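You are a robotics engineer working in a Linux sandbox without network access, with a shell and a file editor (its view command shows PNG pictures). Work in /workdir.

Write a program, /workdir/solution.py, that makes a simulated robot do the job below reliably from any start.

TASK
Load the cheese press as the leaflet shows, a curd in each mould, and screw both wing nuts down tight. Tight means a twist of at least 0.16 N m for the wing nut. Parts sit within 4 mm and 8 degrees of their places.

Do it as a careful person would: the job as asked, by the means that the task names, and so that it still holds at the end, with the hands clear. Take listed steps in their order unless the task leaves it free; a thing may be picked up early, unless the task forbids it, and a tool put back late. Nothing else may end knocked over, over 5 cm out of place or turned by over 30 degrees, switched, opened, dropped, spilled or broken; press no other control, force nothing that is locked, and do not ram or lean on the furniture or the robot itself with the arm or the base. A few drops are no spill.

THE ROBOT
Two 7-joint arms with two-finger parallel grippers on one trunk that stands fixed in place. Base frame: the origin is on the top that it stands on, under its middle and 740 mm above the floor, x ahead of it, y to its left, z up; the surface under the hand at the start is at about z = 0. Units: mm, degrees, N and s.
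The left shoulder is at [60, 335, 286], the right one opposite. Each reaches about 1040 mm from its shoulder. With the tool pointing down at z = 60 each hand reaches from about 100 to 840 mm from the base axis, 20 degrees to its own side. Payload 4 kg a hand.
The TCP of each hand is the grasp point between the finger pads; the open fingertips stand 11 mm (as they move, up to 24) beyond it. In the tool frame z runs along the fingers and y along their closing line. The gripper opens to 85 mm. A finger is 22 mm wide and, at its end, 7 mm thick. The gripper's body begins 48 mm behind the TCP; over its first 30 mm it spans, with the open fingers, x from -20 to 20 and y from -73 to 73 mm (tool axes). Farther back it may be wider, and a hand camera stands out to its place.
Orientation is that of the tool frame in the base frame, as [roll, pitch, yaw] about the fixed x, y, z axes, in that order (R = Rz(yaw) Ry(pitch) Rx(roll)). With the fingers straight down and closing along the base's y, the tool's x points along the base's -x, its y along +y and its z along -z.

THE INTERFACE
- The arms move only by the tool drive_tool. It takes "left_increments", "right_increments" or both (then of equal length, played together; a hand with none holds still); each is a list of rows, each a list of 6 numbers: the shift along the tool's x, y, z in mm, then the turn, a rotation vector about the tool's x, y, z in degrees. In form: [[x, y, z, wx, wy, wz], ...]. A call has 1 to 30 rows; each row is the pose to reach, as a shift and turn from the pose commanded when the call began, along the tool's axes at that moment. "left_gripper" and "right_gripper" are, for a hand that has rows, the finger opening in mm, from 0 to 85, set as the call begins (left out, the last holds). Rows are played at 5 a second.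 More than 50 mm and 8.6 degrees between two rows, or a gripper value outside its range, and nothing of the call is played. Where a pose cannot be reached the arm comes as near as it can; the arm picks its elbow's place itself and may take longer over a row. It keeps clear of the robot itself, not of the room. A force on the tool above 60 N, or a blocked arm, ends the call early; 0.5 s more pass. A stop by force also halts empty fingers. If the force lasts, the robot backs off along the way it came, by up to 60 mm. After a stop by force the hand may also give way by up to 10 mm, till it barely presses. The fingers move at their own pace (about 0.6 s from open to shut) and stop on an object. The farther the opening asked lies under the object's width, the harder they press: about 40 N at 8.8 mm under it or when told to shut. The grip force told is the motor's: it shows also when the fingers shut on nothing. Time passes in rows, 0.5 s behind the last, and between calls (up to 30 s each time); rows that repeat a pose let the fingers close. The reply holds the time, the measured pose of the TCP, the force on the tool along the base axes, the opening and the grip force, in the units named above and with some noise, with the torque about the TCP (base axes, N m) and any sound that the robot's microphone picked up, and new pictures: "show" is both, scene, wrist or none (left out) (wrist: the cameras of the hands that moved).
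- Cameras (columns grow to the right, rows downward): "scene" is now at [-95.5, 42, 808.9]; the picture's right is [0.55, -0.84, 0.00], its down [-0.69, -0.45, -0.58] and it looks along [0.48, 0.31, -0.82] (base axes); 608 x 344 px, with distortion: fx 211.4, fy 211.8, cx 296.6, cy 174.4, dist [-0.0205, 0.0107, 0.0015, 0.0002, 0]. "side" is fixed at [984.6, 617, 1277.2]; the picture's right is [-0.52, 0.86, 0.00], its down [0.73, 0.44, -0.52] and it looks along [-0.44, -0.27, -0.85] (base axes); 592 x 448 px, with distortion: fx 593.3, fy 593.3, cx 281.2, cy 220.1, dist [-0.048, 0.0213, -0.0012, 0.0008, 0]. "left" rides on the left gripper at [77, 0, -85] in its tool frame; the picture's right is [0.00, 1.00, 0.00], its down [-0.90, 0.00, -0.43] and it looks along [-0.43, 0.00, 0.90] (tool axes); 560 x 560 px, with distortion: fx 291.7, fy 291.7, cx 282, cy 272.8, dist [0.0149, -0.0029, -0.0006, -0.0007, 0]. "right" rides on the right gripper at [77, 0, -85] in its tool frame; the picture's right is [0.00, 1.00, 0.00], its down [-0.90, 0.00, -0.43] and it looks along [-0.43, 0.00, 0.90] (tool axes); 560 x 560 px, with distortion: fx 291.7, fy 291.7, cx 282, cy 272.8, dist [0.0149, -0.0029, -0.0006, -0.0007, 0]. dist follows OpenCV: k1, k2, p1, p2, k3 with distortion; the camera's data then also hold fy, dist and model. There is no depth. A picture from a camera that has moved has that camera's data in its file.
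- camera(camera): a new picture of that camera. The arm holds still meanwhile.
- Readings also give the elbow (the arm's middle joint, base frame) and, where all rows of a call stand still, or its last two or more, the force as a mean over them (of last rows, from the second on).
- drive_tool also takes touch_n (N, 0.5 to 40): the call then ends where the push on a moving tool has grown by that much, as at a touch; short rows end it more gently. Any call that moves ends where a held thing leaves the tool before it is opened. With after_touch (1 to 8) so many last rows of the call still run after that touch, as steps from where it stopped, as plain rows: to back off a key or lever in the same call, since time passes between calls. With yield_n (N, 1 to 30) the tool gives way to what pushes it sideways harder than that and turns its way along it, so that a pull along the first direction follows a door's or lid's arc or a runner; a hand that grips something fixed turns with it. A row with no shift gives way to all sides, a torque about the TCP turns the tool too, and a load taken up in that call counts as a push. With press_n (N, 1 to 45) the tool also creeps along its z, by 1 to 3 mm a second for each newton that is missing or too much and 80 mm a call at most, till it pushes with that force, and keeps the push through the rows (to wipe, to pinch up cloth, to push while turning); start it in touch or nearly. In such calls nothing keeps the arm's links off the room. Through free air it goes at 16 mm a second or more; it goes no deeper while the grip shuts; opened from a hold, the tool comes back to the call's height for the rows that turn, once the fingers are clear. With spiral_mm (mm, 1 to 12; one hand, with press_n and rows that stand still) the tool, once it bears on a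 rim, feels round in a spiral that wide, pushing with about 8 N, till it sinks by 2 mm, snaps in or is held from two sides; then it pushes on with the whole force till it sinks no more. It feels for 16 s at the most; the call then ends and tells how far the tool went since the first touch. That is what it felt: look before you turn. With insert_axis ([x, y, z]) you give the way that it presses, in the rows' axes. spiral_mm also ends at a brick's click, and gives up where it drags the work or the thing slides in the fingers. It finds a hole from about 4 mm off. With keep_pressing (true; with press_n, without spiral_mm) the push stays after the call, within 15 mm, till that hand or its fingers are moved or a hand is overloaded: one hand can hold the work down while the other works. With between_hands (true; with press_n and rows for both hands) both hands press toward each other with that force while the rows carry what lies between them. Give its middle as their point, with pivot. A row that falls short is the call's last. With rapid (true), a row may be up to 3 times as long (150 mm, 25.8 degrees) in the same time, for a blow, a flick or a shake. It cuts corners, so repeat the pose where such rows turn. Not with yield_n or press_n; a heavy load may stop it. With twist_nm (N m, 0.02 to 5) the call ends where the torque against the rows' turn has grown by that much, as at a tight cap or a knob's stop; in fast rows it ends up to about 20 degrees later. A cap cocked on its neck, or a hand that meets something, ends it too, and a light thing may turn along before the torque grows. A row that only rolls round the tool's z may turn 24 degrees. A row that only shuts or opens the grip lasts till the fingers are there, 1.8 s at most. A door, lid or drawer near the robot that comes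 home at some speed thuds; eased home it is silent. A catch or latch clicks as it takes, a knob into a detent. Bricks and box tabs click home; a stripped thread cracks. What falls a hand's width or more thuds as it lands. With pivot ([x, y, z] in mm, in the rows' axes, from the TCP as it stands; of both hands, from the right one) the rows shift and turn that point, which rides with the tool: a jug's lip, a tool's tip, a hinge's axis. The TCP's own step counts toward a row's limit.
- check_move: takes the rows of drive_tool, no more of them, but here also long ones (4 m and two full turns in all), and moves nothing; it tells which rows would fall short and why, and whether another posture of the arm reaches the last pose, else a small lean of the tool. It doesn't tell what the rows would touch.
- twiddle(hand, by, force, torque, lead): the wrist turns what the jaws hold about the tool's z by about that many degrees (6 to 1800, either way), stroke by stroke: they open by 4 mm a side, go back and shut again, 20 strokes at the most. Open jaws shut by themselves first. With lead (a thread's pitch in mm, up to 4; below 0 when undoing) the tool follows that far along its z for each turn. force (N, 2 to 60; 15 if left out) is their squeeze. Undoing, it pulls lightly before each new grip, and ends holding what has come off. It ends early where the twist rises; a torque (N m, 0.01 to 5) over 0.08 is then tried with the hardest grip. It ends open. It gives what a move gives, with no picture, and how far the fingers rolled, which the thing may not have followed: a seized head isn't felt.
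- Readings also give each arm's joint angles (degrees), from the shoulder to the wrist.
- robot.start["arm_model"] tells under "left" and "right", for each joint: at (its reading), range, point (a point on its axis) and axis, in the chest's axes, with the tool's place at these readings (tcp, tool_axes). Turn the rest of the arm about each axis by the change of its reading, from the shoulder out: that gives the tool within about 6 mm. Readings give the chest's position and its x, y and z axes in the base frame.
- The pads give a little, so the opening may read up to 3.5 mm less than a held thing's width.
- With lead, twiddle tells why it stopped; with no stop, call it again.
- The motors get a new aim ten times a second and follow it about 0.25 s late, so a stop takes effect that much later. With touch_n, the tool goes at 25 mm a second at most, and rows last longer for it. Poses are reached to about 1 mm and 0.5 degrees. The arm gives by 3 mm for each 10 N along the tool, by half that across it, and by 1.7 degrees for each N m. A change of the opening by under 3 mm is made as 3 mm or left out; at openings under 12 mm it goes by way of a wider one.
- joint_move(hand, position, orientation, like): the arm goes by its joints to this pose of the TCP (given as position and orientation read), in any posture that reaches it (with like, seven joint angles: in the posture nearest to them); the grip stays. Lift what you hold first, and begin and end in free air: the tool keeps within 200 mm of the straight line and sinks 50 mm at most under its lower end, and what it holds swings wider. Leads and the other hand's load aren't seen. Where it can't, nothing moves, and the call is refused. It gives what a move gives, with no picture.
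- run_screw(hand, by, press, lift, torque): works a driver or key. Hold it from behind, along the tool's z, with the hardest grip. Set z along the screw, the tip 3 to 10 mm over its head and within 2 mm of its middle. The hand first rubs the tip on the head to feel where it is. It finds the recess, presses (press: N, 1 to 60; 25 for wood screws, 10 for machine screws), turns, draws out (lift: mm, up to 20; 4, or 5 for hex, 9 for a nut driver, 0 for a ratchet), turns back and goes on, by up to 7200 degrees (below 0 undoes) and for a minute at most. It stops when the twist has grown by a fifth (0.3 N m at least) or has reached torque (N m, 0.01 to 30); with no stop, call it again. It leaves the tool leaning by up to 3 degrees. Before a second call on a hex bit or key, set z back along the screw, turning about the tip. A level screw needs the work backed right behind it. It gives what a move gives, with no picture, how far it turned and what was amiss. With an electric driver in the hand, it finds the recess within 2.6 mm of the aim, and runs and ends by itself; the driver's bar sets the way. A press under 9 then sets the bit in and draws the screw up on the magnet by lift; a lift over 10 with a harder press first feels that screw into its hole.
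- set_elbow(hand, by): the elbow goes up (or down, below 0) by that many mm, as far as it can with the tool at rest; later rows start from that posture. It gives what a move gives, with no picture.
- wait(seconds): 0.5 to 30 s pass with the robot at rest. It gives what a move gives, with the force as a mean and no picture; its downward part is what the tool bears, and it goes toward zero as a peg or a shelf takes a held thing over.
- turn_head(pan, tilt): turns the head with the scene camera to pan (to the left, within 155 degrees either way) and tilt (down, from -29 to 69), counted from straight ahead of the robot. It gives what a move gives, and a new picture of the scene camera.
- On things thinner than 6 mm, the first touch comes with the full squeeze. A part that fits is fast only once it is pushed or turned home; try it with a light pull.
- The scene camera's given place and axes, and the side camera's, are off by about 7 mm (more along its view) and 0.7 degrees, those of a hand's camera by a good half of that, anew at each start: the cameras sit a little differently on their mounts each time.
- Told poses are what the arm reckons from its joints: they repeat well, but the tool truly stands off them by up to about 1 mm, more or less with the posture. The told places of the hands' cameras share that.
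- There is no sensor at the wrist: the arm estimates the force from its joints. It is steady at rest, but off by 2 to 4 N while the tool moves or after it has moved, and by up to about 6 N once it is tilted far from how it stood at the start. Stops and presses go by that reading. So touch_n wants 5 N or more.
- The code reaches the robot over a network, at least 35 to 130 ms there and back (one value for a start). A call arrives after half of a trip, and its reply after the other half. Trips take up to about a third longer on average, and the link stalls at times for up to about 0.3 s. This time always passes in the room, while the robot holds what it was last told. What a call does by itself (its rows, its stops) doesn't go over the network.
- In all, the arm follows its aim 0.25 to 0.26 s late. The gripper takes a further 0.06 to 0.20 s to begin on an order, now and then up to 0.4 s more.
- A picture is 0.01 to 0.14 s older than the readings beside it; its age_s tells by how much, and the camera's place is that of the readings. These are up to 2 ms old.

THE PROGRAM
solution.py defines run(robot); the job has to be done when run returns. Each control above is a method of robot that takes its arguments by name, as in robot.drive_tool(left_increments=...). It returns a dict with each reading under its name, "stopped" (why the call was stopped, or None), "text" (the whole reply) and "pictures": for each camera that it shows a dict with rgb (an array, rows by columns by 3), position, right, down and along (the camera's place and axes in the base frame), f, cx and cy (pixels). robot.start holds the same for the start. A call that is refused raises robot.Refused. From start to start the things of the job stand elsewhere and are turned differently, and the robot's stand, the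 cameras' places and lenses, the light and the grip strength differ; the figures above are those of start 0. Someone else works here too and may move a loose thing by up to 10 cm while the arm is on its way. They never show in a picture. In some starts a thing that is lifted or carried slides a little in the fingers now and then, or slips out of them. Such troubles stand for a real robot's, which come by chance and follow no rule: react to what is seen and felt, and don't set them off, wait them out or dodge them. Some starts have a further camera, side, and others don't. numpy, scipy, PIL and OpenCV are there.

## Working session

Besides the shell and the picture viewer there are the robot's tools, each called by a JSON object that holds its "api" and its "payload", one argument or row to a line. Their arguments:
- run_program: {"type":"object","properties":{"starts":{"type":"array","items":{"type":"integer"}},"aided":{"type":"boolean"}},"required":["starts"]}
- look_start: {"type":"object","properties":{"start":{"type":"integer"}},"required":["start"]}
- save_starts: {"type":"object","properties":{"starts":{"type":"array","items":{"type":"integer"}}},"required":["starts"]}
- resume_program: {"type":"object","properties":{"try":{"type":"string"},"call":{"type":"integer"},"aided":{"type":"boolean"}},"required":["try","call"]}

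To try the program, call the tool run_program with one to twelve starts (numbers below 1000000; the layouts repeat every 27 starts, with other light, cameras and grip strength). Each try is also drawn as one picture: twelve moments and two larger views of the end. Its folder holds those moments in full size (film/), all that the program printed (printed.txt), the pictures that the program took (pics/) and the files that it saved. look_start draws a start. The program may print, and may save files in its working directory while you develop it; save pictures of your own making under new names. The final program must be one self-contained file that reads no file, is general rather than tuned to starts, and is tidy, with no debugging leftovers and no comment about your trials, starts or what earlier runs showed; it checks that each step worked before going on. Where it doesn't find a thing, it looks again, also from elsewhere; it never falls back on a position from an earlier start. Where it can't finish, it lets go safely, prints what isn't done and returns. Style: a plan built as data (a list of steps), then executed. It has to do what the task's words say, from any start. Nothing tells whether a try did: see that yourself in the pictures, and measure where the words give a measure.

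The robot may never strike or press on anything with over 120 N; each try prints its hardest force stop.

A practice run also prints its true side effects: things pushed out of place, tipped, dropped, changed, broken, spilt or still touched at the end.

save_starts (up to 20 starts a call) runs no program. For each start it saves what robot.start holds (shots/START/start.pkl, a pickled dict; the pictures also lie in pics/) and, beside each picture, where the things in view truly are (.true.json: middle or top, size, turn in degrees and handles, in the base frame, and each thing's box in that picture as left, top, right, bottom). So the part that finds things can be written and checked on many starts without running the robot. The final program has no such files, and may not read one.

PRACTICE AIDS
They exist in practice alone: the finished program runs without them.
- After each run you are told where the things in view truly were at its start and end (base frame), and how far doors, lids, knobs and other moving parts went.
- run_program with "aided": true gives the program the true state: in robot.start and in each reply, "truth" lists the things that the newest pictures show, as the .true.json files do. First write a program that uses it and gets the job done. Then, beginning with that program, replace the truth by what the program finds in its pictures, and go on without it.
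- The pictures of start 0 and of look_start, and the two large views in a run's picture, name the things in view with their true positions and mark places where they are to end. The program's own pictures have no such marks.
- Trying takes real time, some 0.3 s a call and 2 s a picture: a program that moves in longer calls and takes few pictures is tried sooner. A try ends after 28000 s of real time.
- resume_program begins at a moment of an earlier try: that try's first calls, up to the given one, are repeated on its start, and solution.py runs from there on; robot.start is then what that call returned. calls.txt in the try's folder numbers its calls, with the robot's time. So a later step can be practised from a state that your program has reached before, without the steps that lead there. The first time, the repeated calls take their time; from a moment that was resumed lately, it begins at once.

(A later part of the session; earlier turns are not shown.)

```bash
cd /workdir && sed -n 1,330p src/f_plan.py
```

```text
# ---------------------------------------------------------------- the job as data

@dataclass(frozen=True, eq=False)
class Step:
    """What is done with a part, and where that leaves it on the thing that an earlier step has set."""
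    action: str
    name: str
    kind: Kind
    onto: str
    x: float            # along the thing it goes onto
    z: float            # the part's underside over that thing's
    entry: float = 0.0  # how far over its place it first meets what guides it
    fall: float = 1.0   # how far over its place it is let go; below 0 it is pressed in lightly
    give: float = 2.5   # how much higher than that the hand may come to rest
    push: float = 6.0   # the force with which it is pushed on after it was held up
    jostle: float = 0.0  # how far the open fingers then go to and fro to shake it down
    sure: float = 0.6   # the share of its edges that shows at a glance that it is in place

    def __str__(self):
        return f"{self.action} the {self.name}"

    @property
    def snug(self):
        """Whether the part can perch on a low rim without that being felt."""
        return self.fall < 0

    @property
    def over(self):
        """The height over the point of letting go from which the part is lowered."""
        return self.entry - self.fall + 25


PLAN = [
    Step("fit", "tray", TRAY, "base", 0, 35, entry=9, fall=-1.5, give=6.5, sure=0.65),
    Step("fit", "first mould", MOULD, "tray", -MOULD_X, 4, entry=5, fall=-1.5, give=3.7),
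    Step("fit", "second mould", MOULD, "tray", MOULD_X, 4, entry=5, fall=-1.5, give=3.7),
    Step("fit", "first curd", CURD, "first mould", 0, 4, entry=66, fall=29, sure=0.4),
    Step("fit", "second curd", CURD, "second mould", 0, 4, entry=66, fall=29, sure=0.4),
    Step("fit", "first follower", FOLLOWER, "first mould", 0, 58, entry=12),
    Step("fit", "second follower", FOLLOWER, "second mould", 0, 58, entry=12),
    Step("fit", "bar", BAR, "base", 0, 141, entry=76, fall=18.5, give=12, push=12, jostle=7),
    Step("fit", "first spring", SPRING, "base", -ROD_X, 161, entry=56, give=16),
    Step("fit", "second spring", SPRING, "base", ROD_X, 161, entry=56, give=16),
    Step("fit", "first washer", WASHER, "base", -ROD_X, 201, entry=16, give=7, sure=0.7),
    Step("fit", "second washer", WASHER, "base", ROD_X, 201, entry=16, give=7, sure=0.7),
    Step("fit", "first wing nut", NUT, "base", -ROD_X, ROD_TOP - 1, entry=1, sure=0.45),
    Step("tighten", "first wing nut", NUT, "base", -ROD_X, 209, sure=0.45),
    Step("fit", "second wing nut", NUT, "base", ROD_X, ROD_TOP - 1, entry=1, sure=0.45),
    Step("tighten", "second wing nut", NUT, "base", ROD_X, 209, sure=0.45),
]


@dataclass(frozen=True)
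class Hold:
    """The pads close to `shut` on a part this wide, between two heights along its axis."""
    width: float
    shut: float
    low: float
    high: float
    lean: float = 65.0          # how far the hand may lean against the part's axis as it fits it
    sides: tuple = (0.0,)       # how far beside the part's axis the pads meet


UPRIGHT_HOLDS = {
    TRAY: Hold(2.7, 0, 7, 20, 25, (43.6, -43.6)),
    MOULD: Hold(58, 51, 45, 70, 35),
    CURD: Hold(48, 41.5, 41, 54, 25),
    FOLLOWER: Hold(24, 14, 21, 44, 35),
    BAR: Hold(36, 26, 3, 20, 45),
    SPRING: Hold(18, 8, 20, 40),
    WASHER: Hold(28, 18, 1.2, 8, 45),
    NUT: Hold(19, 9, 1.5, 12.5, 4),
}
LYING_HOLDS = {
    MOULD: Hold(58, 51, 30, 46, 0),
    CURD: Hold(48, 41.5, 21, 37, 0),
    FOLLOWER: Hold(24, 14, 24, 38, 0),
    SPRING: Hold(18, 8, 16, 32),
    WASHER: Hold(28, 18, 0, 8, 0),
    NUT: Hold(48, 38, 11, 27, 0),
}
SELF_RIGHTING = {MOULD: 15, CURD: 15, FOLLOWER: 30, WASHER: 30}
PITCH, START_TURN, STROKE, WING_PLAY = 1.5, 270.0, 208.0, 28.0
LEAST_TWIST, TIGHT = 0.16, 0.45
STRADDLE, CLEAR_OF_WINGS = 25.0, 62.0


# ---------------------------------------------------------------- planning

HOVER, LIFT, SAG = 55.0, 25.0, 10.0
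PADS = 18
CAMERA = np.array([[77, 0, -85], [-0.43, 0, 0.9]])
LEANS = (0, 12, -12, 24, -24, -35, 35, 45, -45, 55, 62)


def hand_balls(opening):
    """Balls (x, y, z, radius) that cover the hand, in the tool's axes; the first PADS are the fingertips."""
    y, tip = opening / 2, fingertip(opening)
    pads = [(x, y + 3.5, tip - z, 3.5) for x in (-7.5, 0, 7.5) for z in (3.5, 11, 19)]
    finger = [(x, *ball) for x in (-5, 5) for ball in
              [(y + 8, tip - 29, 8), (y + 18, tip - 45, 12), (y / 2 + 36, tip / 2 - 58, 16), (53, -66, 18)]]
    finger += [(x, y / 2 + 12, tip / 2 - 60, 8) for x in (-12, 12)]
    body = [(0, y, -70, 22) for y in (-18, 18)] + [(0, 0, -100, 38), (0, 0, -130, 38)]
    body += [(0, 0, z, 47) for z in (-165, -205, -250, -300)]
    body += [(48, 0, -100, 16), (72, 0, -92, 20), (87, 0, -92, 20), (-38, 0, -90, 20), (-38, 0, -106, 20)]
    body += [(x, y, -146, 20) for x in (45, 70) for y in (-28, 0, 28)]
    mirror = np.array([1, -1, 1, 1])
    return np.r_[pads, pads * mirror, finger, finger * mirror, body]


def hand_over_table(pose, opening):
    """How far the hand could still go down."""
    balls = hand_balls(opening)
    return (carry(pose, balls[:, :3])[:, 2] - balls[:, 3] - np.where(np.arange(len(balls)) < PADS, 0.5, 3.5)).min()


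def pad_place(lean, low, high, width):
    """Where the TCP is, ahead and up from a part's axis, when leaning pads cover it best from low to high."""
    x, z = np.meshgrid(np.linspace(-11, 11, 12), fingertip(width) - np.linspace(0, 30, 31))
    c, s = np.cos(np.radians(lean)), np.sin(np.radians(lean))
    ahead, up = x * c + z * s, x * s - z * c
    height = low - up.min()
    return -ahead[height + up <= high].mean(), height


def lying_grip(part, point, heading, lean, width):
    """Where the TCP is when the pads cover this point of a lying part."""
    forward, height = pad_place(lean, max(point[2] - 9, part.corners[:, 2].min() + 1.5), point[2] + 8, width)
    return np.r_[(point + forward * level(heading))[:2], height]


@dataclass
class Grasp:
    arm: Arm
    part: Thing
    pose: np.ndarray
    held: np.ndarray        # the part's pose in the tool's axes
    hold: Hold
    opening: float
    cost: float = 0.0

    @property
    def lean(self):
        """The tool's lean when the part stands upright."""
        return float(np.degrees(np.arctan2(self.held[0, 2], -self.held[2, 2])))

    @property
    def load(self):
        """The part, with its place told in the tool's axes."""
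        return Thing(self.part.kind, self.held)

    @property
    def release(self):
        return max(15, self.hold.width + 9)

    @property
    def depth(self):
        """From how high the fingers go down beside the part."""
        return self.part.corners[:, 2].max() - self.pose[2, 3] + fingertip(self.opening) + 10

    def following(self, before):
        """The grasp for the part as it is seen now, planned when it was thought to lie at `before`."""
        old, new = replace(self.part, pose=before), self.part
        pointer = 2 if new.tilt > 50 else 0
        yaw = wrap(bearing(new.pose[:3, pointer]) - bearing(before[:3, pointer])) if pointer or new.kind.period else 0
        if np.linalg.norm(new.middle - old.middle) > 6 or abs(yaw) > 12 or old.axis @ new.axis < 0.97:
            raise Trouble("it lies otherwise than was thought")
        return replace(self, pose=nudged(self.pose, old.middle, np.r_[new.middle - old.middle, 0, 0, yaw]))


@dataclass
class Carry:
    """A grasp, and the tool pose at which the part is then let go: at its place if final, else on the table."""
    grasp: Grasp
    goal: np.ndarray
    cost: float
    final: bool
    dragged: bool = False


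def cheapest(options):
    return min(filter(None, options), key=lambda option: option.cost, default=None)


@contextmanager
def supposing(thing, pose):
    before, thing.pose = thing.pose, pose
    try:
        yield
    finally:
        thing.pose = before


class Planner:
    """Finds grasps, places and ways that the arms can reach without touching anything."""

    def __init__(self, scene, arms):
        self.scene, self.arms, self.shunned = scene, arms, []

    def shun(self, arm, pose):
        self.shunned.append((arm, pose))

    def balls(self, arm, poses, opening):
        hand = hand_balls(opening)
        wrist, elbow = arm.wrist(poses), arm.posture(poses)[1]
        forearm = wrist[:, None] + np.linspace(0.2, 1, 5)[:, None] * (elbow - wrist)[:, None]
        upper_arm = elbow[:, None] + np.array([[0.22], [0.44]]) * (arm.shoulder - elbow)[:, None]
        centres = np.einsum("nij,mj->nmi", poses[:, :3, :3], hand[:, :3]) + poses[:, None, :3, 3]
        return np.concatenate([centres, forearm, upper_arm], 1), np.r_[hand[:, 3], 48, 48, 51, 56, 64, 62, 60]

    def room(self, arm, poses, opening, ignore=(), load=None, ignore_pads=(), margin=0.0):
        """For each pose, how far the hand and its load stay from everything beyond the least that they need."""
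        poses = np.asarray(poses)
        centres, radii = self.balls(arm, poses.reshape(-1, 4, 4), opening)
        needs = radii + np.where(np.arange(len(radii)) < PADS, 0.3, 3.0)
        if load is not None:
            points, flat = carry(load.pose, load.kind.feelers), poses.reshape(-1, 4, 4)
            centres = np.concatenate([centres, np.einsum("nij,mj->nmi", flat[:, :3, :3], points) + flat[:, None, :3, 3]], 1)
            needs = np.r_[needs, np.zeros(len(points))]
        room = (centres[..., 2] - needs).min(1) - margin
        low, high = centres.min(1) - 90, centres.max(1) + 90
        for thing in self.scene.besides(*ignore):
            corners = thing.corners
            near = np.flatnonzero(((low < corners.max(0)) & (high > corners.min(0))).all(1))
            first, extra = (PADS, -4) if thing in ignore_pads else (0, 5 if thing in self.scene.robot else margin)
            if len(near):
                gaps = thing.distance(centres[near, first:], 90.0) - needs[first:] - extra
                room[near] = np.minimum(room[near], gaps.min(1))
        for other in self.arms:
            if other is not arm:
                parked = other.parking[None]
                theirs, their_radii = self.balls(other, parked, 85)
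                upper_arm = other.shoulder + np.linspace(0, 1, 8)[:, None] * (other.posture(parked)[1][0] - other.shoulder)
                theirs = np.r_[theirs[0, their_radii > 15], upper_arm]
                their_radii = np.r_[their_radii[their_radii > 15], np.full(8, 55)]
                big = np.flatnonzero(needs > 15)
                gaps = np.linalg.norm(centres[:, big, None] - theirs, axis=-1) - needs[big, None] - their_radii - 15
                room = np.minimum(room, gaps.min((1, 2)))
        return np.minimum(room, 40).reshape(poses.shape[:-2])

    def rate(self, arm, poses, opening, lifts, **options):
        """What it costs to come straight down onto each pose; infinite where that can't be done."""
        columns = shifted(poses[:, None], np.array(lifts, float)[:, None] * UP)
        ease = arm.ease(columns).min(1)
        across = np.maximum(0, arm.posture(poses)[0][:, 0] - 72) / 12
        cost = np.where(ease > 0, np.maximum(0, 25 - ease) / 12 + across, np.inf)
        able = np.flatnonzero(ease > 0)
        if len(able):
            room = self.room(arm, columns[able], opening, **options)
            cost[able] += np.where(room.min(1) > 0, np.maximum(0, 7 - room[:, 1:].min(1)) / 5, np.inf)
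        for other, pose in self.shunned:
            if other is arm:
                alike = (np.einsum("nij,ij->n", poses[:, :3, :3], pose[:3, :3]) > 2.8)
                cost += 2.5 * (alike & (np.linalg.norm(poses[:, :2, 3] - pose[:2, 3], axis=1) < 25))
        return cost

    def grasp_at(self, arm, part, heading, lean, spot):
        """The grasp with this heading and lean; the closing fingers set the part square to them."""
        ahead, closing = level(heading), level(heading - 90)
        square = swing(part.axis, unit(part.axis - closing * (part.axis @ closing)))
        pose = nudged(part.pose, part.middle, np.r_[0, 0, 0, square])
        slant = np.degrees(np.arctan2(pose[:3, 2] @ ahead, pose[2, 2]))
        if part.tilt < 50:
            hold = UPRIGHT_HOLDS[part.kind]
            forward, height = pad_place(lean + slant, hold.low, hold.high, hold.width)
            position = carry(pose, [*spot, height]) + forward * np.cross(pose[:3, 2], closing)
        else:
            hold = LYING_HOLDS[part.kind]
            position = lying_grip(part, carry(pose, [0, 0, (hold.low + hold.high) / 2]), heading, lean, hold.width)
        tool = tool_pose(position, heading, lean)
        return Grasp(arm, part, tool, inverse(tool) @ pose, hold, min(85, hold.width + (20 if part.kind is TRAY else 15)),
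                     (np.linalg.norm(square) / 8) ** 2)

    def headings(self, part):
        if part.kind.period and part.tilt < 50:
            return bearing(part.pose[:3, 0]) + np.array([0, 180])
        around = bearing(part.axis) + np.arange(0, 360, 15)
        return around[np.abs(level(around - 90) @ part.axis) < 0.15]

    def grasps(self, arm, part, leans=LEANS, along=0.0):
        """All grasps of this part that the arm can take, so far along it from its middle."""
        holds = UPRIGHT_HOLDS if part.tilt < 50 else LYING_HOLDS
        if part.kind not in holds or np.linalg.norm(part.middle - arm.shoulder) > 1050:
            return []
        ways = [part, part.reversed()] if part.kind.reversible and part.tilt >= 50 else [part]
        grasps = []
        for way in ways:
            for heading in self.headings(way):
                slant = np.degrees(np.arctan2(way.axis @ level(heading), way.axis[2])) if way.tilt < 50 else 0
                grasps += [replace(self.grasp_at(arm, way, heading, lean - slant, (along, side)), part=part)
                           for lean in leans for side in holds[part.kind].sides]
        return self.affordable(grasps, part)

    def end_grasps(self, arm, part):
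        """The grasps of a lying part by its two ends that the arm can take."""
        length, grasps = np.ptp(part.kind.corners[:, 2]), []
        hold = Hold(length, 5 if part.kind is NUT else length - 6.5, 0, length, 0)
        for heading in bearing(part.axis) + np.array([90, -90]) if part.kind in LYING_HOLDS and abs(part.tilt - 90) < 12 else ():
            for lean, ahead in product(LEANS[:9], (0, -4, 4)):
                tool = tool_pose(lying_grip(part, part.middle + ahead * level(heading), heading, lean, length), heading, lean)
                grasps.append(Grasp(arm, part, tool, inverse(tool) @ part.pose, hold, min(85, length + 15), 1.5 + abs(ahead) / 4))
        return self.affordable(grasps, part)

    def affordable(self, grasps, part):
        """Adds to each grasp what its pose costs, and narrows the opening where room is scarce."""
        if not grasps:
            return []
        arm, hold, opening = grasps[0].arm, grasps[0].hold, grasps[0].opening
        poses = np.array([grasp.pose for grasp in grasps])
        cost = self.rate(arm, poses, opening, (0, 6, 15, 32, HOVER), ignore_pads=[part])
        tight = np.flatnonzero(np.isinf(cost))
        if len(tight):
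            cost[tight] = 1 + self.rate(arm, poses[tight], hold.width + 7, (0, 6, 15, 32, HOVER), ignore_pads=[part])
        able = np.flatnonzero(np.isfinite(cost))
        if len(able):
            cost[able[self.room(arm, poses[able], hold.width, ignore_pads=[part]) < 0]] = np.inf
        return [replace(grasp, opening=hold.width + 7 if i in tight else opening,
                        cost=grasp.cost + cost[i] + (heading_and_lean(grasp.pose)[1] / 40) ** 2 + 2 * arm.blind)
                for i, grasp in enumerate(grasps) if np.isfinite(cost[i])]

    def seat(self, step):
        """The pose that the step's part is to take."""
        under = self.scene.placed[step.onto].pose
        return pose_of(carry(under, [step.x, 0, step.z]), turn(bearing(under[:3, 0]) * UP))

    def seatings(self, step, grasp, part):
        """The tool poses that set the held part at its place, with their costs, the best first."""
        if abs(grasp.lean) > grasp.hold.lean:
            return []
        arm, seat = grasp.arm, shifted(self.seat(step), step.fall * UP)
```

```bash
cd /workdir && sed -n 330,620p src/f_plan.py
```

```text
        arm, seat = grasp.arm, shifted(self.seat(step), step.fall * UP)
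        yaws = np.arange(0, 360, 180 if step.kind in (TRAY, BAR) else 10)
        poses = np.array([seat @ pose_of(rotation=turn(yaw * UP)) @ inverse(grasp.held) for yaw in yaws])
        cost = self.rate(arm, poses, grasp.release, np.r_[0, np.arange(8, step.over, 16), step.over], ignore=[part])
        if step.kind is NUT:
            cost += [0 if np.isfinite(c) and self.can_turn(arm, pose, START_TURN) else np.inf for pose, c in zip(poses, cost)]
        cost += ((grasp.lean - 8) / 35) ** 2 + 7 * arm.blind
        return [(cost[i], poses[i]) for i in np.argsort(cost) if np.isfinite(cost[i])]

    def aimed(self, step, grasp, like):
        """The tool pose nearest to a planned one that sets the part, as it is held now, at its place."""
        seat = shifted(self.seat(step), step.fall * UP)
        yaw = bearing((like @ grasp.held)[:3, 0]) - bearing(seat[:3, 0])
        if step.kind in (TRAY, BAR):
            yaw = 180 * round(yaw / 180)
        return seat @ pose_of(rotation=turn(yaw * UP)) @ inverse(grasp.held)

    def can_turn(self, arm, pose, by):
        """Whether the hand can turn this far clockwise from the pose, within the wrist's range."""
        turned = np.array([pose @ pose_of(rotation=turn(angle * UP)) for angle in np.linspace(0, by, 13)])
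        return arm.ease(turned).min() > 0 and self.room(arm, turned, CLEAR_OF_WINGS, self.scene.of(NUT)).min() > 0

    def turning_start(self, place, first):
        """An arm that can work a nut at this place, and the heading at which its strokes begin."""
        for arm in sorted(self.arms, key=lambda arm: arm is not first):
            start = bearing(place - arm.shoulder) + 140
            if self.can_turn(arm, tool_pose(place, start), 280):
                return arm, start
        raise Trouble("no arm can turn the nut")

    def headroom(self, arm, pose, opening, most):
        """How far the hand can go straight up from the pose, up to the given height."""
        lifts = np.linspace(0, max(most, 0), 13)
        poses = shifted(pose, lifts[:, None] * UP)
        room, ease = self.room(arm, poses, opening), arm.ease(poses)
        free = (room > min(0, room[0]) - 1) & (ease > min(3, ease[0]) - 1)
        return lifts[np.cumprod(free).sum() - 1]

    def viewpoints(self, point, first, height):
        """Arms and tool poses at this height whose cameras look at the point, the handiest first."""
        options = []
        for arm in (arm for arm in self.arms if not arm.blind):
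            poses = np.array([tool_pose(np.zeros(3), heading, lean) for heading in range(0, 360, 20) for lean in (0, 20, 45)])
            camera, along = poses[:, :3, :3] @ CAMERA[0], poses[:, :3, :3] @ CAMERA[1]
            poses[:, :3, 3] = point - camera + along * ((height + camera[:, 2] - point[2]) / along[:, 2])[:, None]
            for pose, cost in zip(poses, self.rate(arm, poses, 85, (-15, 0, 15))):
                if np.isfinite(cost):
                    options.append((cost + self.travel(arm, arm.aim, pose) + (arm is not first), arm, pose))
        return [option[1:] for option in sorted(options, key=lambda option: option[0])]

    def direct(self, step, part, arms=None, leans=LEANS):
        """The best way to take the part straight to its place, or None."""
        best = None
        for arm in arms or self.arms:
            known = {}
            for grasp in sorted(self.grasps(arm, part, leans), key=lambda grasp: grasp.cost):
                if best and grasp.cost > best.cost:
                    break
                key = (round(grasp.lean), *np.round(inverse(grasp.held)[:2, 3] if part.kind in (TRAY, BAR) else []))
                if key not in known:
                    known[key] = self.seatings(step, grasp, part)
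                if known[key]:
                    cost, goal = min(((cost + self.travel(arm, grasp.pose, goal), goal) for cost, goal in known[key]),
                                     key=lambda option: option[0])
                    best = cheapest([best, Carry(grasp, goal, grasp.cost + cost, True)])
        return best

    def travel(self, arm, start, end):
        a, b = arm.polar(start), arm.polar(end)
        return np.linalg.norm(end[:2, 3] - start[:2, 3]) / 800 + abs(a[3] - b[3]) / 500

    def free_spots(self, part):
        """Places on the bare table with room for the part and a hand."""
        x, y = np.meshgrid(np.arange(150, 900, 30), np.arange(-750, 750, 30))
        spots = np.r_[np.c_[x.ravel(), y.ravel(), np.full(x.size, 4)], [[*part.middle[:2], 4]]]
        gaps = self.elbow_room(spots, part) - min(part.kind.radius, 50)
        return spots[gaps > 25, :2], gaps[gaps > 25]

    def elbow_room(self, points, part):
        """How far points just over the table lie from other things and from a strip along its edge."""
        gaps = [thing.distance(points, 150.0) for thing in self.scene.besides(part)]
        return np.min([*gaps, self.scene.on_table(points) - 45], axis=0)

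    def settings(self, grasp, part, spot, lying=False):
        """The tool poses that set the held part down at a spot, upright or lying, with their costs."""
        arm, options = grasp.arm, []
        headings = np.arange(0, 360, 15)
        for left in {0, 0 if lying else SELF_RIGHTING.get(part.kind, 0)}:
            lean = np.sign(grasp.lean) * (abs(grasp.lean) - 90 * lying - left)
            if abs(grasp.held[1, 2]) > 0.7:
                lean = heading_and_lean(grasp.pose)[1]
            if abs(lean) > 70 or (left and abs(grasp.lean) < 50):
                continue
            poses = np.array([tool_pose(np.zeros(3), heading, lean) for heading in headings])
            corners = carry(poses[0] @ grasp.held, part.kind.corners)
            fall = max(0, corners[:, 2].min() - hand_over_table(poses[0], grasp.release))
            if fall > (10 if part.kind in SELF_RIGHTING else 0.5):
                continue
            middles = (poses @ grasp.held)[:, :3] @ np.r_[part.kind.middle, 1]
            poses = shifted(poses, np.c_[spot - middles[:, :2], np.full(len(poses), fall - corners[:, 2].min())])
            cost = self.rate(arm, poses, grasp.release, (0, 8, 20, 38, HOVER), ignore=[part])
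            outline = part.kind.edges[::5, 0]
            footprints = np.array([carry(pose @ grasp.held, outline) * [1, 1, 0] + 4 * UP for pose in poses])
            cost[self.elbow_room(footprints.reshape(-1, 3), part).reshape(len(poses), -1).min(1) < 15] = np.inf
            cost += left / 10 + fall / 4 + (lean / 60) ** 2 + np.array([self.travel(arm, grasp.pose, pose) for pose in poses])
            options += [(c, pose) for c, pose in zip(cost, poses) if np.isfinite(c)]
        return sorted(options, key=lambda option: option[0])

    def anywhere(self, grasp):
        """A tool pose that sets the held part down near by, standing or lying."""
        here = replace(grasp, pose=grasp.arm.aim)
        part = Thing(grasp.part.kind, here.pose @ grasp.held)
        for spot in self.handy_spots(part.middle[:2], part, grasp.arm, grasp.arm, 12):
            for lying in (False, True):
                for _, goal in self.settings(here, part, spot, lying)[:1]:
                    return goal
        raise Trouble("there is no place to set the part down")

    def handy_spots(self, toward, part, giver, taker, count):
        """A few free spots, well apart, that are easy to reach for both arms and lie on the part's way."""
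        spots, gaps = self.free_spots(part)
        reach = [np.linalg.norm(spots - arm.shoulder[:2], axis=1) for arm in (giver, taker)]
        way = np.linalg.norm(spots - part.middle[:2], axis=1) + np.linalg.norm(spots - toward, axis=1)
        effort = (way / 800 + np.maximum(0, 70 - gaps) / 30 + np.maximum(0, np.abs(reach[1] - 470) - 130) / 40
                  + np.maximum(0, np.abs(reach[0] - 520) - 170) / 60)
        chosen = []
        for spot in spots[np.argsort(effort)]:
            if len(chosen) < count and all(np.linalg.norm(spot - other) > 70 for other in chosen):
                chosen.append(spot)
        return chosen

    def takers(self, step, part):
        """The arms that could fit the part once they held it upright."""
        model, spot = Thing(part.kind, np.eye(4)), (0, UPRIGHT_HOLDS[part.kind].sides[0])
        return [arm for arm in self.arms
                if any(self.seatings(step, self.grasp_at(arm, model, 0, lean, spot), part) for lean in (0, 24))]

    def by_table(self, step, part):
        """The best way to stand the part on the table so that it can go to its place from there, or None."""
        best, takers = None, self.takers(step, part)
        for arm in self.arms:
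            grasps = sorted(self.grasps(arm, part), key=lambda grasp: -grasp.cost)
            grasps = {round(grasp.lean / 10): grasp for grasp in grasps if abs(grasp.lean) < 70 + SELF_RIGHTING.get(part.kind, 0)}
            grasps = sorted(grasps.values(), key=lambda grasp: grasp.cost + max(0, abs(grasp.lean) - 55) / 8)[:3]
            for taker in takers if grasps else ():
                for number, spot in enumerate(self.handy_spots(self.seat(step)[:2, 3], part, arm, taker, 8)):
                    if not best or number < 2:
                        best = cheapest([best, *(self.stopover(step, part, grasp, spot, taker) for grasp in grasps)])
        return best

    def stopover(self, step, part, grasp, spot, taker):
        for cost, goal in self.settings(grasp, part, spot)[:8 if part.kind.period else 1]:
            with supposing(part, part.kind.resting(UPRIGHT, *spot, bearing((goal @ grasp.held)[:3, 0]))):
                onward = self.direct(step, part, [taker], (0,) if step.kind is NUT else (0, 24))
            if onward:
                return Carry(grasp, goal, 2 + grasp.cost + cost + onward.cost, False)
        return None

    def aside(self, step, part):
        """The best way to lay the part on its side where it is easy to stand up, or None."""
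        best = None
        for arm in self.arms:
            grasps = sorted(self.grasps(arm, part) + self.end_grasps(arm, part), key=lambda grasp: grasp.cost)
            for grasp in [grasp for grasp in grasps if part.tilt < 135 or abs(grasp.lean) < 140][:3]:
                for number, spot in enumerate(self.handy_spots(self.seat(step)[:2, 3], part, arm, arm, 8)):
                    if best and number > 1:
                        break
                    for cost, goal in self.settings(grasp, part, spot, lying=True)[::2]:
                        if not best or 5 + grasp.cost + cost < best.cost:
                            with supposing(part, goal @ grasp.held):
                                onward = [next_grasp.cost + cost for taker in self.arms
                                          for next_grasp in self.grasps(taker, part, (-35, 35)) if abs(next_grasp.lean) < 60
                                          for cost, _ in self.settings(next_grasp, part, spot)[:1]]
                            best = cheapest([best, onward and Carry(grasp, goal, 4 + grasp.cost + cost + min(onward), False)])
        return best

    def by_dragging(self, step, part):
        """The best way to draw a long part over the table by one end till it can be taken by its middle, or None."""
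        ends = part.kind.corners[:, 0].max() * np.array([-0.75, -0.5, 0.5, 0.75]) if part.kind in (TRAY, BAR) else ()
        grasps = [cheapest(self.grasps(arm, part, LEANS[:9], along)) for arm in self.arms for along in ends]
        best, outline = None, carry(part.pose, part.kind.edges[:, 0]) * [1, 1, 0] + 4 * UP
        least = min(10, self.elbow_room(outline, part).min() - 1)
        for length, way, yaw in product((50, 90, 140), range(0, 360, 30), (0, -18, 18, -36, 36)):
            move, drags = nudged(np.eye(4), part.middle, np.r_[length * level(way), yaw * UP]), []
            for grasp in filter(None, grasps):
                poses = np.array(straight(grasp.pose, move @ grasp.pose, 15, 4))
                swept = np.concatenate([carry(pose @ inverse(grasp.pose), outline) for pose in poses])
                if self.elbow_room(swept, part).min() > least:
                    cost = self.rate(grasp.arm, poses, grasp.release, (0, HOVER), ignore=[part]).max()
                    drags.append(Carry(grasp, poses[-1], 4 + grasp.cost + cost + length / 200, False, True))
            drag = cheapest(drags)
            if drag and drag.cost < (best.cost if best else np.inf):
                with supposing(part, move @ part.pose):
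                    onward = [replace(grasp, cost=grasp.cost + 4) for arm in self.arms for grasp in self.grasps(arm, part)]
                    onward = cheapest([*onward, self.direct(step, part)])
                best = cheapest([best, onward and replace(drag, cost=drag.cost + onward.cost)])
        return best

    def choose(self, step, parts):
        """What to do next with one of these parts, or None."""
        for _ in range(6):
            best = None
            for way, good_enough in ((self.direct, 5), (self.by_table, 11), (self.aside, 11), (self.by_dragging, 11)):
                best = cheapest([best, *(way(step, part) for part in parts)])
                if best and best.cost < good_enough:
                    break
            if not best or self.passable(step, best):
                return best
        return None

    def passable(self, step, option):
        """Whether the arm gets to the grasp and on from there. If not, these poses are shunned from now on."""
        grasp, arm = option.grasp, option.grasp.arm
        try:
            self.route(arm, arm.parking, shifted(grasp.pose, HOVER * UP), grasp.opening)
            if not option.dragged:
                over = shifted(option.goal, (step.over if option.final else LIFT) * UP)
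                self.route(arm, shifted(grasp.pose, LIFT * UP), over, grasp.hold.width, grasp.load, [grasp.part])
            return True
        except Trouble:
            self.shun(arm, grasp.pose)
            self.shun(arm, option.goal)
            return False

    def route(self, arm, start, end, opening, load=None, ignore=()):
        """Poses from start to end: straight up, round the shoulder no higher than is needed, and straight down."""
        tops = [thing.corners[:, 2].max() for thing in self.scene.loose(TRAY, BAR, *SMALL_PARTS) if thing not in ignore]
        hanging = 25 if load is None else -(carry(start @ load.pose, load.kind.corners)[:, 2].min() - start[2, 3])
        floor = min(max(tops, default=25), 75) + 20 + hanging
        middle = (start[:3, 3] + end[:3, 3]) / 2
        sidesteps = [[shifted(end, 150 * level(way))] for way in range(0, 360, 45)]
        sidesteps += [[shifted(start, 150 * level(way))] for way in range(0, 360, 90)]
        detours = [[arm.from_polar([radius, bearing(middle - arm.shoulder), middle[2], twist, 0])]
                   for radius in (430, 300, 600) for twist in (0, 90, -90)]
        detours += [[shifted(start, 150 * level(a)), shifted(end, 170 * level(b))]
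                    for a in range(0, 360, 90) for b in range(0, 360, 60)]
        best, least = None, np.inf
        for number, stops in enumerate([[]] + sidesteps + detours):
            if best is not None and number > len(sidesteps) + 1:
                break
            corners = [start, *stops, end]
            way = np.array([start] + [pose for a, b in zip(corners, corners[1:]) for pose in arm.arc(a, b, 24, 7.6)])
            way[:, 2, 3] = floor if load is not None else np.maximum(floor, np.linspace(start[2, 3], end[2, 3], len(way)))
            if len(way) > least:
                continue
            poses = self.lifted(arm, way, start, end, opening, load, ignore)
            if poses is not None:
                cost = len(way) + np.maximum(0, poses[:, 2, 3] - way[0, 2, 3]).sum() / (60 if load is not None else 400)
                if cost < least:
                    best, least = poses, cost
                if not stops and (load is None or poses[:, 2, 3].max() < max(floor, end[2, 3]) + 45):
                    break
        if best is None:
            raise Trouble("there is no free way for the arm")
        return list(best)

    def lifted(self, arm, way, start, end, opening, load, ignore):
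        """The way, raised over what stands in it and joined to its start and end, or None."""
        margin, sag = (14, 0) if load is None else (8, SAG)
        heights, waiting = np.full(len(way), np.nan), np.arange(len(way))
        for lift in np.arange(0, 330, 15):
            poses = shifted(way[waiting], lift * UP)
            free = arm.ease(poses) > 0
            if free.any():
                free[free] = self.room(arm, shifted(poses[free], -sag * UP), opening, ignore, load, margin=margin) > 0
            heights[waiting[free]], waiting = poses[free, 2, 3], waiting[~free]
            if not len(waiting):
                break
        else:
            return None
        heights = np.lib.stride_tricks.sliding_window_view(np.pad(heights, 1, "edge"), 3).max(1)
        if load is not None:
            heights = np.minimum(np.maximum.accumulate(heights), np.maximum.accumulate(heights[::-1])[::-1])
        way = shifted(way, (heights - way[:, 2, 3])[:, None] * UP)
        ends = [start, *way, end]
        poses = np.array([pose for a, b in zip(ends, ends[1:]) for pose in straight(a, b, 30, 8.3)])
        room = self.room(arm, np.r_[poses, [start]], opening, ignore, load)
        return poses if arm.ease(poses).min() > min(0, arm.ease(start)) - 2 and room.min() > min(0, room[-1]) - 1 else None
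```

```bash
cd /workdir && cat hook.py && cat lg.sh && cat st.py && cat resume.py && cat tp2.py | head -60
```

```text
import pickle, sys, time, traceback
np.set_printoptions(suppress=True, precision=1, linewidth=220)
_N={'cheese follower':FOLLOWER,'cheese mould':MOULD,'cheese press base':BASE,'coil spring':SPRING,'fresh curd':CURD,'leaflet':LEAFLET,'pressing bar':BAR,'thick washer':WASHER,'whey tray':TRAY,'wing nut':NUT,'slate board':SLATE,'peg board':PEG_BOARD}
class _D: trail=[]; calls=0; pics=0; truth=[]; states=[]; job=None; f=None; t=0
def _log(*a):
    if _D.f is None: _D.f=open('log.txt','w')
    _D.f.write(f'[{_D.calls} p{_D.pics} {_D.t:.0f}s] '+' '.join(f'{x:.2f}' if isinstance(x,float) else str(x) for x in a)+'\n'); _D.f.flush()
_print=print
def print(*a):
    _log('PRINT',*a)
    if not str(a[0]).endswith(': done'): _print(*a)
_call=Link.call
def _c(self,name,**k):
    r=_call(self,name,**k); _D.calls+=1; _D.t=r.get('time',_D.t)
    if r.get('pictures'): _D.pics+=1; _D.truth=r.get('truth',[])
    if r.get('stopped'): _log('  stop',r['stopped'][:70],'z',[r[s+'_position'][2] for s in('left','right')])
    if name=='check_move' and 'fall short' in r['text']: _log('  check',r['text'][:300])
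    _D.trail.append({'name':name,'args':{a:b for a,b in k.items() if 'incre' not in a},**{a:b for a,b in r.items() if a not in('pictures','truth','text')},**({'text':r['text']} if name=='set_elbow' else {})})
    for key in r:
        if 'sound' in key or 'heard' in key: _log('  sound',r[key])
    return r
Link.call=_c
def _err(th):
    c=[t for t in _D.truth if _N[t['name']] is th.kind]
    if not c: return ''
    t=min(c,key=lambda t:np.linalg.norm(th.middle-t['centre']))
    m=th.middle if th.kind is not BASE else np.r_[th.middle[:2],t['centre'][2]]
    return f"err {m-t['centre']} ttilt {t['tilt']}"+(f" dyaw {(bearing(th.pose[:3,0])-t['yaw']+45)%90-45:.1f}" if th.kind.period else '')
_look=Bench.look
def _l(self):
    v=_look(self); sc=self.scene; names={id(t):n for n,t in sc.placed.items()}; fr=sys._getframe(1); st=[]
    while fr: st.append(fr.f_code.co_name); fr=fr.f_back
    _D.states.append(dict(call=_D.calls,pic=_D.pics,by=[s for s in st if s[0] not in'_<'][:3],side=self.working.side,tool=v.tool,mount=v.eye.mount.copy(),tints=None,
        things=[(t.kind.name,t.pose.copy(),names.get(id(t))) for t in sc.things],held=self.grasp and (self.grasp.part.kind.name,self.grasp.held.copy()),truth=_D.truth,step=getattr(_D,'step',None)))
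    pickle.dump(_D.states,open('states.pkl','wb')) if _D.pics%25==0 else 0
    return v
Bench.look=_l
def _wrap(cls,name,before=None,after=None):
    f=getattr(cls,name)
    def _g(self,*a,**k):
        b=before(self,*a,**k) if before else None
        r=f(self,*a,**k)
        if after: after(self,r,b,*a,**k)
        return r
    setattr(cls,name,_g)
def _adv(s,step): _D.step=step.name; _log('=====',step)
_wrap(Job,'fit_part',_adv); _wrap(Job,'tighten',_adv,lambda s,r,b,step:_log(' tight',r,s.scene.placed[step.name].pose[:3,3]))
_wrap(Bench,'survey',None,lambda s,r,b:_log('survey',len(s.scene.things),[k.name for k in s.scene.missing()],[e.mount[:3,3] for e in s.eyes.values()]))
_wrap(Planner,'choose',None,lambda s,r,b,*a:r and _log('plan',r.grasp.arm.side,r.grasp.part.middle,'tilt',round(r.grasp.part.tilt),'hl',np.array(heading_and_lean(r.grasp.pose)),'final' if r.final else r.goal[:3,3],'hl',np.array(heading_and_lean(r.goal)),float(r.cost)))
_wrap(Scene,'refine',lambda s,t,*a:t.middle,lambda s,r,b,t,v,*a:_D.states and _D.states[-1]['by'][0]=='approach' and len(a)>0 and _log(' refine',t.kind.name,float(t.score),t.middle-b,'tilt',float(t.tilt),_err(t)))
_wrap(Hands,'pick',None,lambda s,r,b,*a:_log(' picked w',s.working.width,'F',s.working.reading('grasp_force'),'strain',float(s.working.strain())))
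_fit=fit
def fit(things,*a,**k):
    _fit(things,*a,**k); _D.scores=[*getattr(_D,'scores',[])[-14:],[t.score for t in things]]
_sih=seen_in_hand
def seen_in_hand(load,view,m):
    p=_sih(load,view,m); sc=[x[0] for x in _D.scores[-len(m)-1:]]
    _log(' hold',float(sc[0]),*[float(max([0]+[c for c,h in zip(sc[1:],m) if h[i]])) for i in (1,0,2)],'d',carry(p,load.kind.middle)-load.middle,'rot',Rotation.from_matrix(p[:3,:3]@load.pose[:3,:3].T).as_rotvec(degrees=True),_err(Thing(load.kind,view.tool@p))); return p
_wrap(Scene,'fit_press',lambda s,v,u:u.middle,lambda s,r,b,v,u:_log(' press',r,*[f'{max(x):.2f}/{sum(x):.2f}' for x in _D.scores[-2-(r and u.kind is not BASE):]],u.kind.name,'d',(u.middle-b)[:2],_err(u)))
_wrap(Hands,'lower',None,lambda s,r,b,*a,**k:(abs(r)>.01 or k) and _log(' lower',k,float(r),'F',s.working.reading('ft_force')))
_wrap(Hands,'offer',None,lambda s,r,b,*a,**k:r or _log(' OFFER failed'))
_wrap(Job,'seated',None,lambda s,r,b,step,p,v:_log(' seated',len(v),float(r.score),r.pose[:3,3]-s.planner.seat(step)[:3,3],_err(r)))
_rock=rock
def rock(t,*a):
    r=_rock(t,*a)
    if sys._getframe(1).f_code.co_name=='in_place': _log(' askew',float(r.score),r.middle-t.middle,float(r.tilt))
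    return r
_wrap(Hands,'start_thread',None,lambda s,r,b,*a:_log(' thread',r,s.working.pose[:3,3],s.working.reading('ft_force')))
_wrap(Arm,'roll',None,lambda s,r,b,by,*a,**k:(by>0 or by==-10) and _log(' roll',float(by),'Tz',s.reading('wrist_torque')[2],'w',s.width,'q7',s.reading('joint angles')[6],s.reading('ft_force')))
_wrap(Arm,'play',None,lambda s,r,b,p,*a,**k:k.get('rest')==3 and sys._getframe(2).f_code.co_name=='start_thread' and _log('  rest',s.pose[:3,3],s.reading('ft_force')))
_wrap(Scene,'search',None,lambda s,r,b,kind,v,around,radius,*a:_log(' search',kind.name,len(v),radius,r and (r.middle,round(r.tilt),round(r.score,2),round(r.look,2),_err(r))))
_co=Job.carry_out
def _co2(s):
    try: _co(s)
    except Trouble: raise
    except Exception: _log(traceback.format_exc()); _print(traceback.format_exc()[-600:]); raise
Job.carry_out=_co2
_run=run
def run(robot):
    t0=time.process_time()
    try: _run(robot)
    except Exception: _log(traceback.format_exc()); _print(traceback.format_exc()[-600:])
    finally:
        pickle.dump(_D.states,open('states.pkl','wb')); pickle.dump(_D.trail,open('trail.pkl','wb')); _log('END cpu',time.process_time()-t0)
#!/bin/sh
# lg.sh run from to [grep]
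awk "/$2/{p=1} p&&/$3/{exit} p" runs/$1/log.txt | grep -E "${4:-.}" | sed -E 's/^\[([0-9]*) (p[0-9]*) [0-9]*s\]/\1\2/; s/ +/ /g; s/stopped in row//; s/the force on the tool changed by as.* z/touch/' | cut -c1-170
from dev import *
import pickle
KINDS={k.name:k for k in NAMES.values()}
class Run:
    def __init__(s,run):
        s.run='runs/'+run if '/' not in run else run
        s.S=pickle.load(open(s.run+'/states.pkl','rb'))
        s.files=[f for f in sorted(glob.glob(s.run+'/pics/*.png'),key=lambda f:int(f.split('/')[-1].split('_')[0])) if not f.split('/')[-1].startswith('000')]
        s.eyes=new_eyes(); s.by={x['pic']:x for x in s.S}
        n=[x['pic'] for x in s.S if x['by'][0]=='round_of_views'][:26:2]
        for p in n: s.view(p)
    def view(s,pic):
        x=s.by[pic]; f=s.files[pic-1]; assert x['side'] in f,(f,x['side'])
        eye=s.eyes[x['side']]; eye.mount=x['mount'].copy(); v=View(picture(f),eye,x['tool']); v.x=x
        if x['held']: v.load=[Thing(KINDS[x['held'][0]],x['tool']@x['held'][1])]
        return v
    def scene(s,pic):
        sc=Scene([np.array([60,335,286.]),np.array([60,-335,286.])])
        for k,p,n in s.by[pic]['things']:
            t=Thing(KINDS[k],p.copy()); sc.things.append(t)
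            if n: sc.placed[n]=t
        sc.margin=np.full((500,375),100,np.float32)
        return sc
    def true(s,pic,thing):
        c=[t for t in s.by[pic]['truth'] if NAMES[t['name']] is thing.kind]
        return min(c,key=lambda t:np.linalg.norm(thing.middle-t['centre'])) if c else None
def overlay(v,things,others,centre,half,size=560,reach=3):
    uv,l=v.project(centre); sc=size/(2*half)
    im=cv2.resize(v.rgb[...,::-1].copy(),None,fx=sc,fy=sc,interpolation=cv2.INTER_CUBIC)
    for t in things:
        tr=trace(t,v,[o for o in [*things,*others] if o is not t],reach)
        if tr is None: continue
        for (u,w),o,s in zip(v.project(tr[0])[0],tr[2],tr[3]):
            c=(128,128,128) if s<.3 else (0,255,0) if abs(o)<.7 else (0,0,255) if o>0 else (255,0,0)
            cv2.circle(im,(int(((u+.5)*sc-.5)*8),int(((w+.5)*sc-.5)*8)),10,c,-1,shift=3)
    return cv2.getRectSubPix(im,(size,size),tuple(map(float,(uv+.5)*sc-.5)))
def ortho(v,pose,z,xr,yr,s=6):
    X,Y=np.meshgrid(np.arange(xr[0],xr[1],1/s),np.arange(yr[1],yr[0],-1/s))
    im=sample(v.rgb,v.project(carry(pose,np.stack([X,Y,X*0+z],-1)))[0])[...,::-1].copy()
    for x in range(xr[0],xr[1],5):
        cv2.line(im,(int((x-xr[0])*s),0),(int((x-xr[0])*s),6),(0,255,255))
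        if x%10==0: cv2.putText(im,str(x),(int((x-xr[0])*s)-8,18),0,.4,(0,255,255))
    for y in range(yr[0],yr[1],5):
        cv2.line(im,(0,int((yr[1]-y)*s)),(6,int((yr[1]-y)*s)),(0,255,255))
        if y%10==0: cv2.putText(im,str(y),(8,int((yr[1]-y)*s)+4),0,.4,(0,255,255))
    return im

def _restore(job,run,pic):
    import json,glob
    St=pickle.load(open(f'/workdir/runs/{run}/states.pkl','rb')); x=[s for s in St if s['pic']==pic][0]; K={k.name:k for k in _N.values()}
    files=[f for f in sorted(glob.glob(f'/workdir/runs/{run}/pics/*.png'),key=lambda f:int(f.split('/')[-1].split('_')[0])) if not f.split('/')[-1].startswith('000')]
    V=[]
    for s in St:
        if s['pic']<=pic: job.eyes[s['side']].mount=s['mount']
        if 'survey' in s['by']:
            f=files[s['pic']-1]; d=json.load(open(f.replace('.png','.json'))); d['rgb']=cv2.imread(f)[...,::-1]; V.append(View(d,job.eyes[s['side']],s['tool']))
    for s in St:
        if 'survey' not in s['by']: job.eyes[s['side']].mount=s['mount']
    sc=job.scene; sc.margin=Chart(V,*TABLE_BOUNDS,sc.robot,4).inside_table()
    P={}
    for k,p,n in x['things']:
        t=Thing(K[k],p.copy()); sc.things.append(t)
        if n: P[n]=t
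    sc.placed={n:P[n] for n in ['base']+[s.name for s in PLAN] if n in P}
    job.done={s for s in PLAN if s.name in P and (s.action=='fit' or P[s.name].pose[2,3]<211)}
    job.working=[a for a in job.arms if a.side==x['side']][0]; a=job.working; a.opening=a.width
    if x['held']:
        k=K[x['held'][0]]; job.grasp=Grasp(a,Thing(k,a.pose@x['held'][1]),a.pose,x['held'][1],UPRIGHT_HOLDS[k],60); a.opening=UPRIGHT_HOLDS[k].shut
_linit=Link.__init__
def _li(self,robot):
    if 'arm_model' not in robot.start: robot.start['arm_model']=pickle.load(open('/workdir/shots/0/start.pkl','rb'))['arm_model']
    _linit(self,robot)
Link.__init__=_li
from tp1 import *
rng=np.random.default_rng(int(sys.argv[1]))
fits=[s for s in PLAN if s.action=='fit']
for it in range(int(sys.argv[2])):
    s=int(rng.integers(27)); sc,arms,pl=world(s); n=int(rng.choice([2,4,6,7,9,11,13]))
    if sc.missing(): continue
    for step in fits[:n]:
        p=sc.loose(step.kind)[0]; p.pose=pl.seat(step); sc.placed[step.name]=p
    step=fits[n]; part=sc.loose(step.kind)[0]; a0,a1=part.middle[:2],pl.seat(step)[:2,3]; R=step.kind.rests[rng.integers(step.kind not in(NUT,WASHER),len(step.kind.rests))][0]
    for _ in range(100):
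        xy=a0+rng.uniform()*(a1-a0)+rng.normal(0,45,2); part.pose=step.kind.resting(R,*xy,rng.uniform(0,360))
        pts=carry(part.pose,part.kind.edges[:,0])
        if min(o.distance(pts).min() for o in sc.besides(part))>0 and sc.on_table(part.middle)>10: break
    gap=min((round(o.distance(pts).min()),o.kind.name) for o in sc.besides(part)); o=''; t0=time.time(); tilt=part.tilt
    for k in range(6):
        c=pl.choose(step,[part])
        if c is None: o+='FAIL'; break
        g=c.grasp; o+=g.arm.side[0].upper()+f'{heading_and_lean(g.pose)[1]:.0f}'
        if c.final: break
        o+='>'; l=c.goal@g.held; part.pose=part.kind.resting(UPRIGHT,*carry(l,part.kind.middle)[:2],bearing(l[:3,0])) if l[2,2]>.5 else l
    if 'FAIL' in o or k>2 or tilt>135: print(s,step.kind.name,round(tilt),xy.round(),gap,o,f'{time.time()-t0:.0f}s',flush=True)
```

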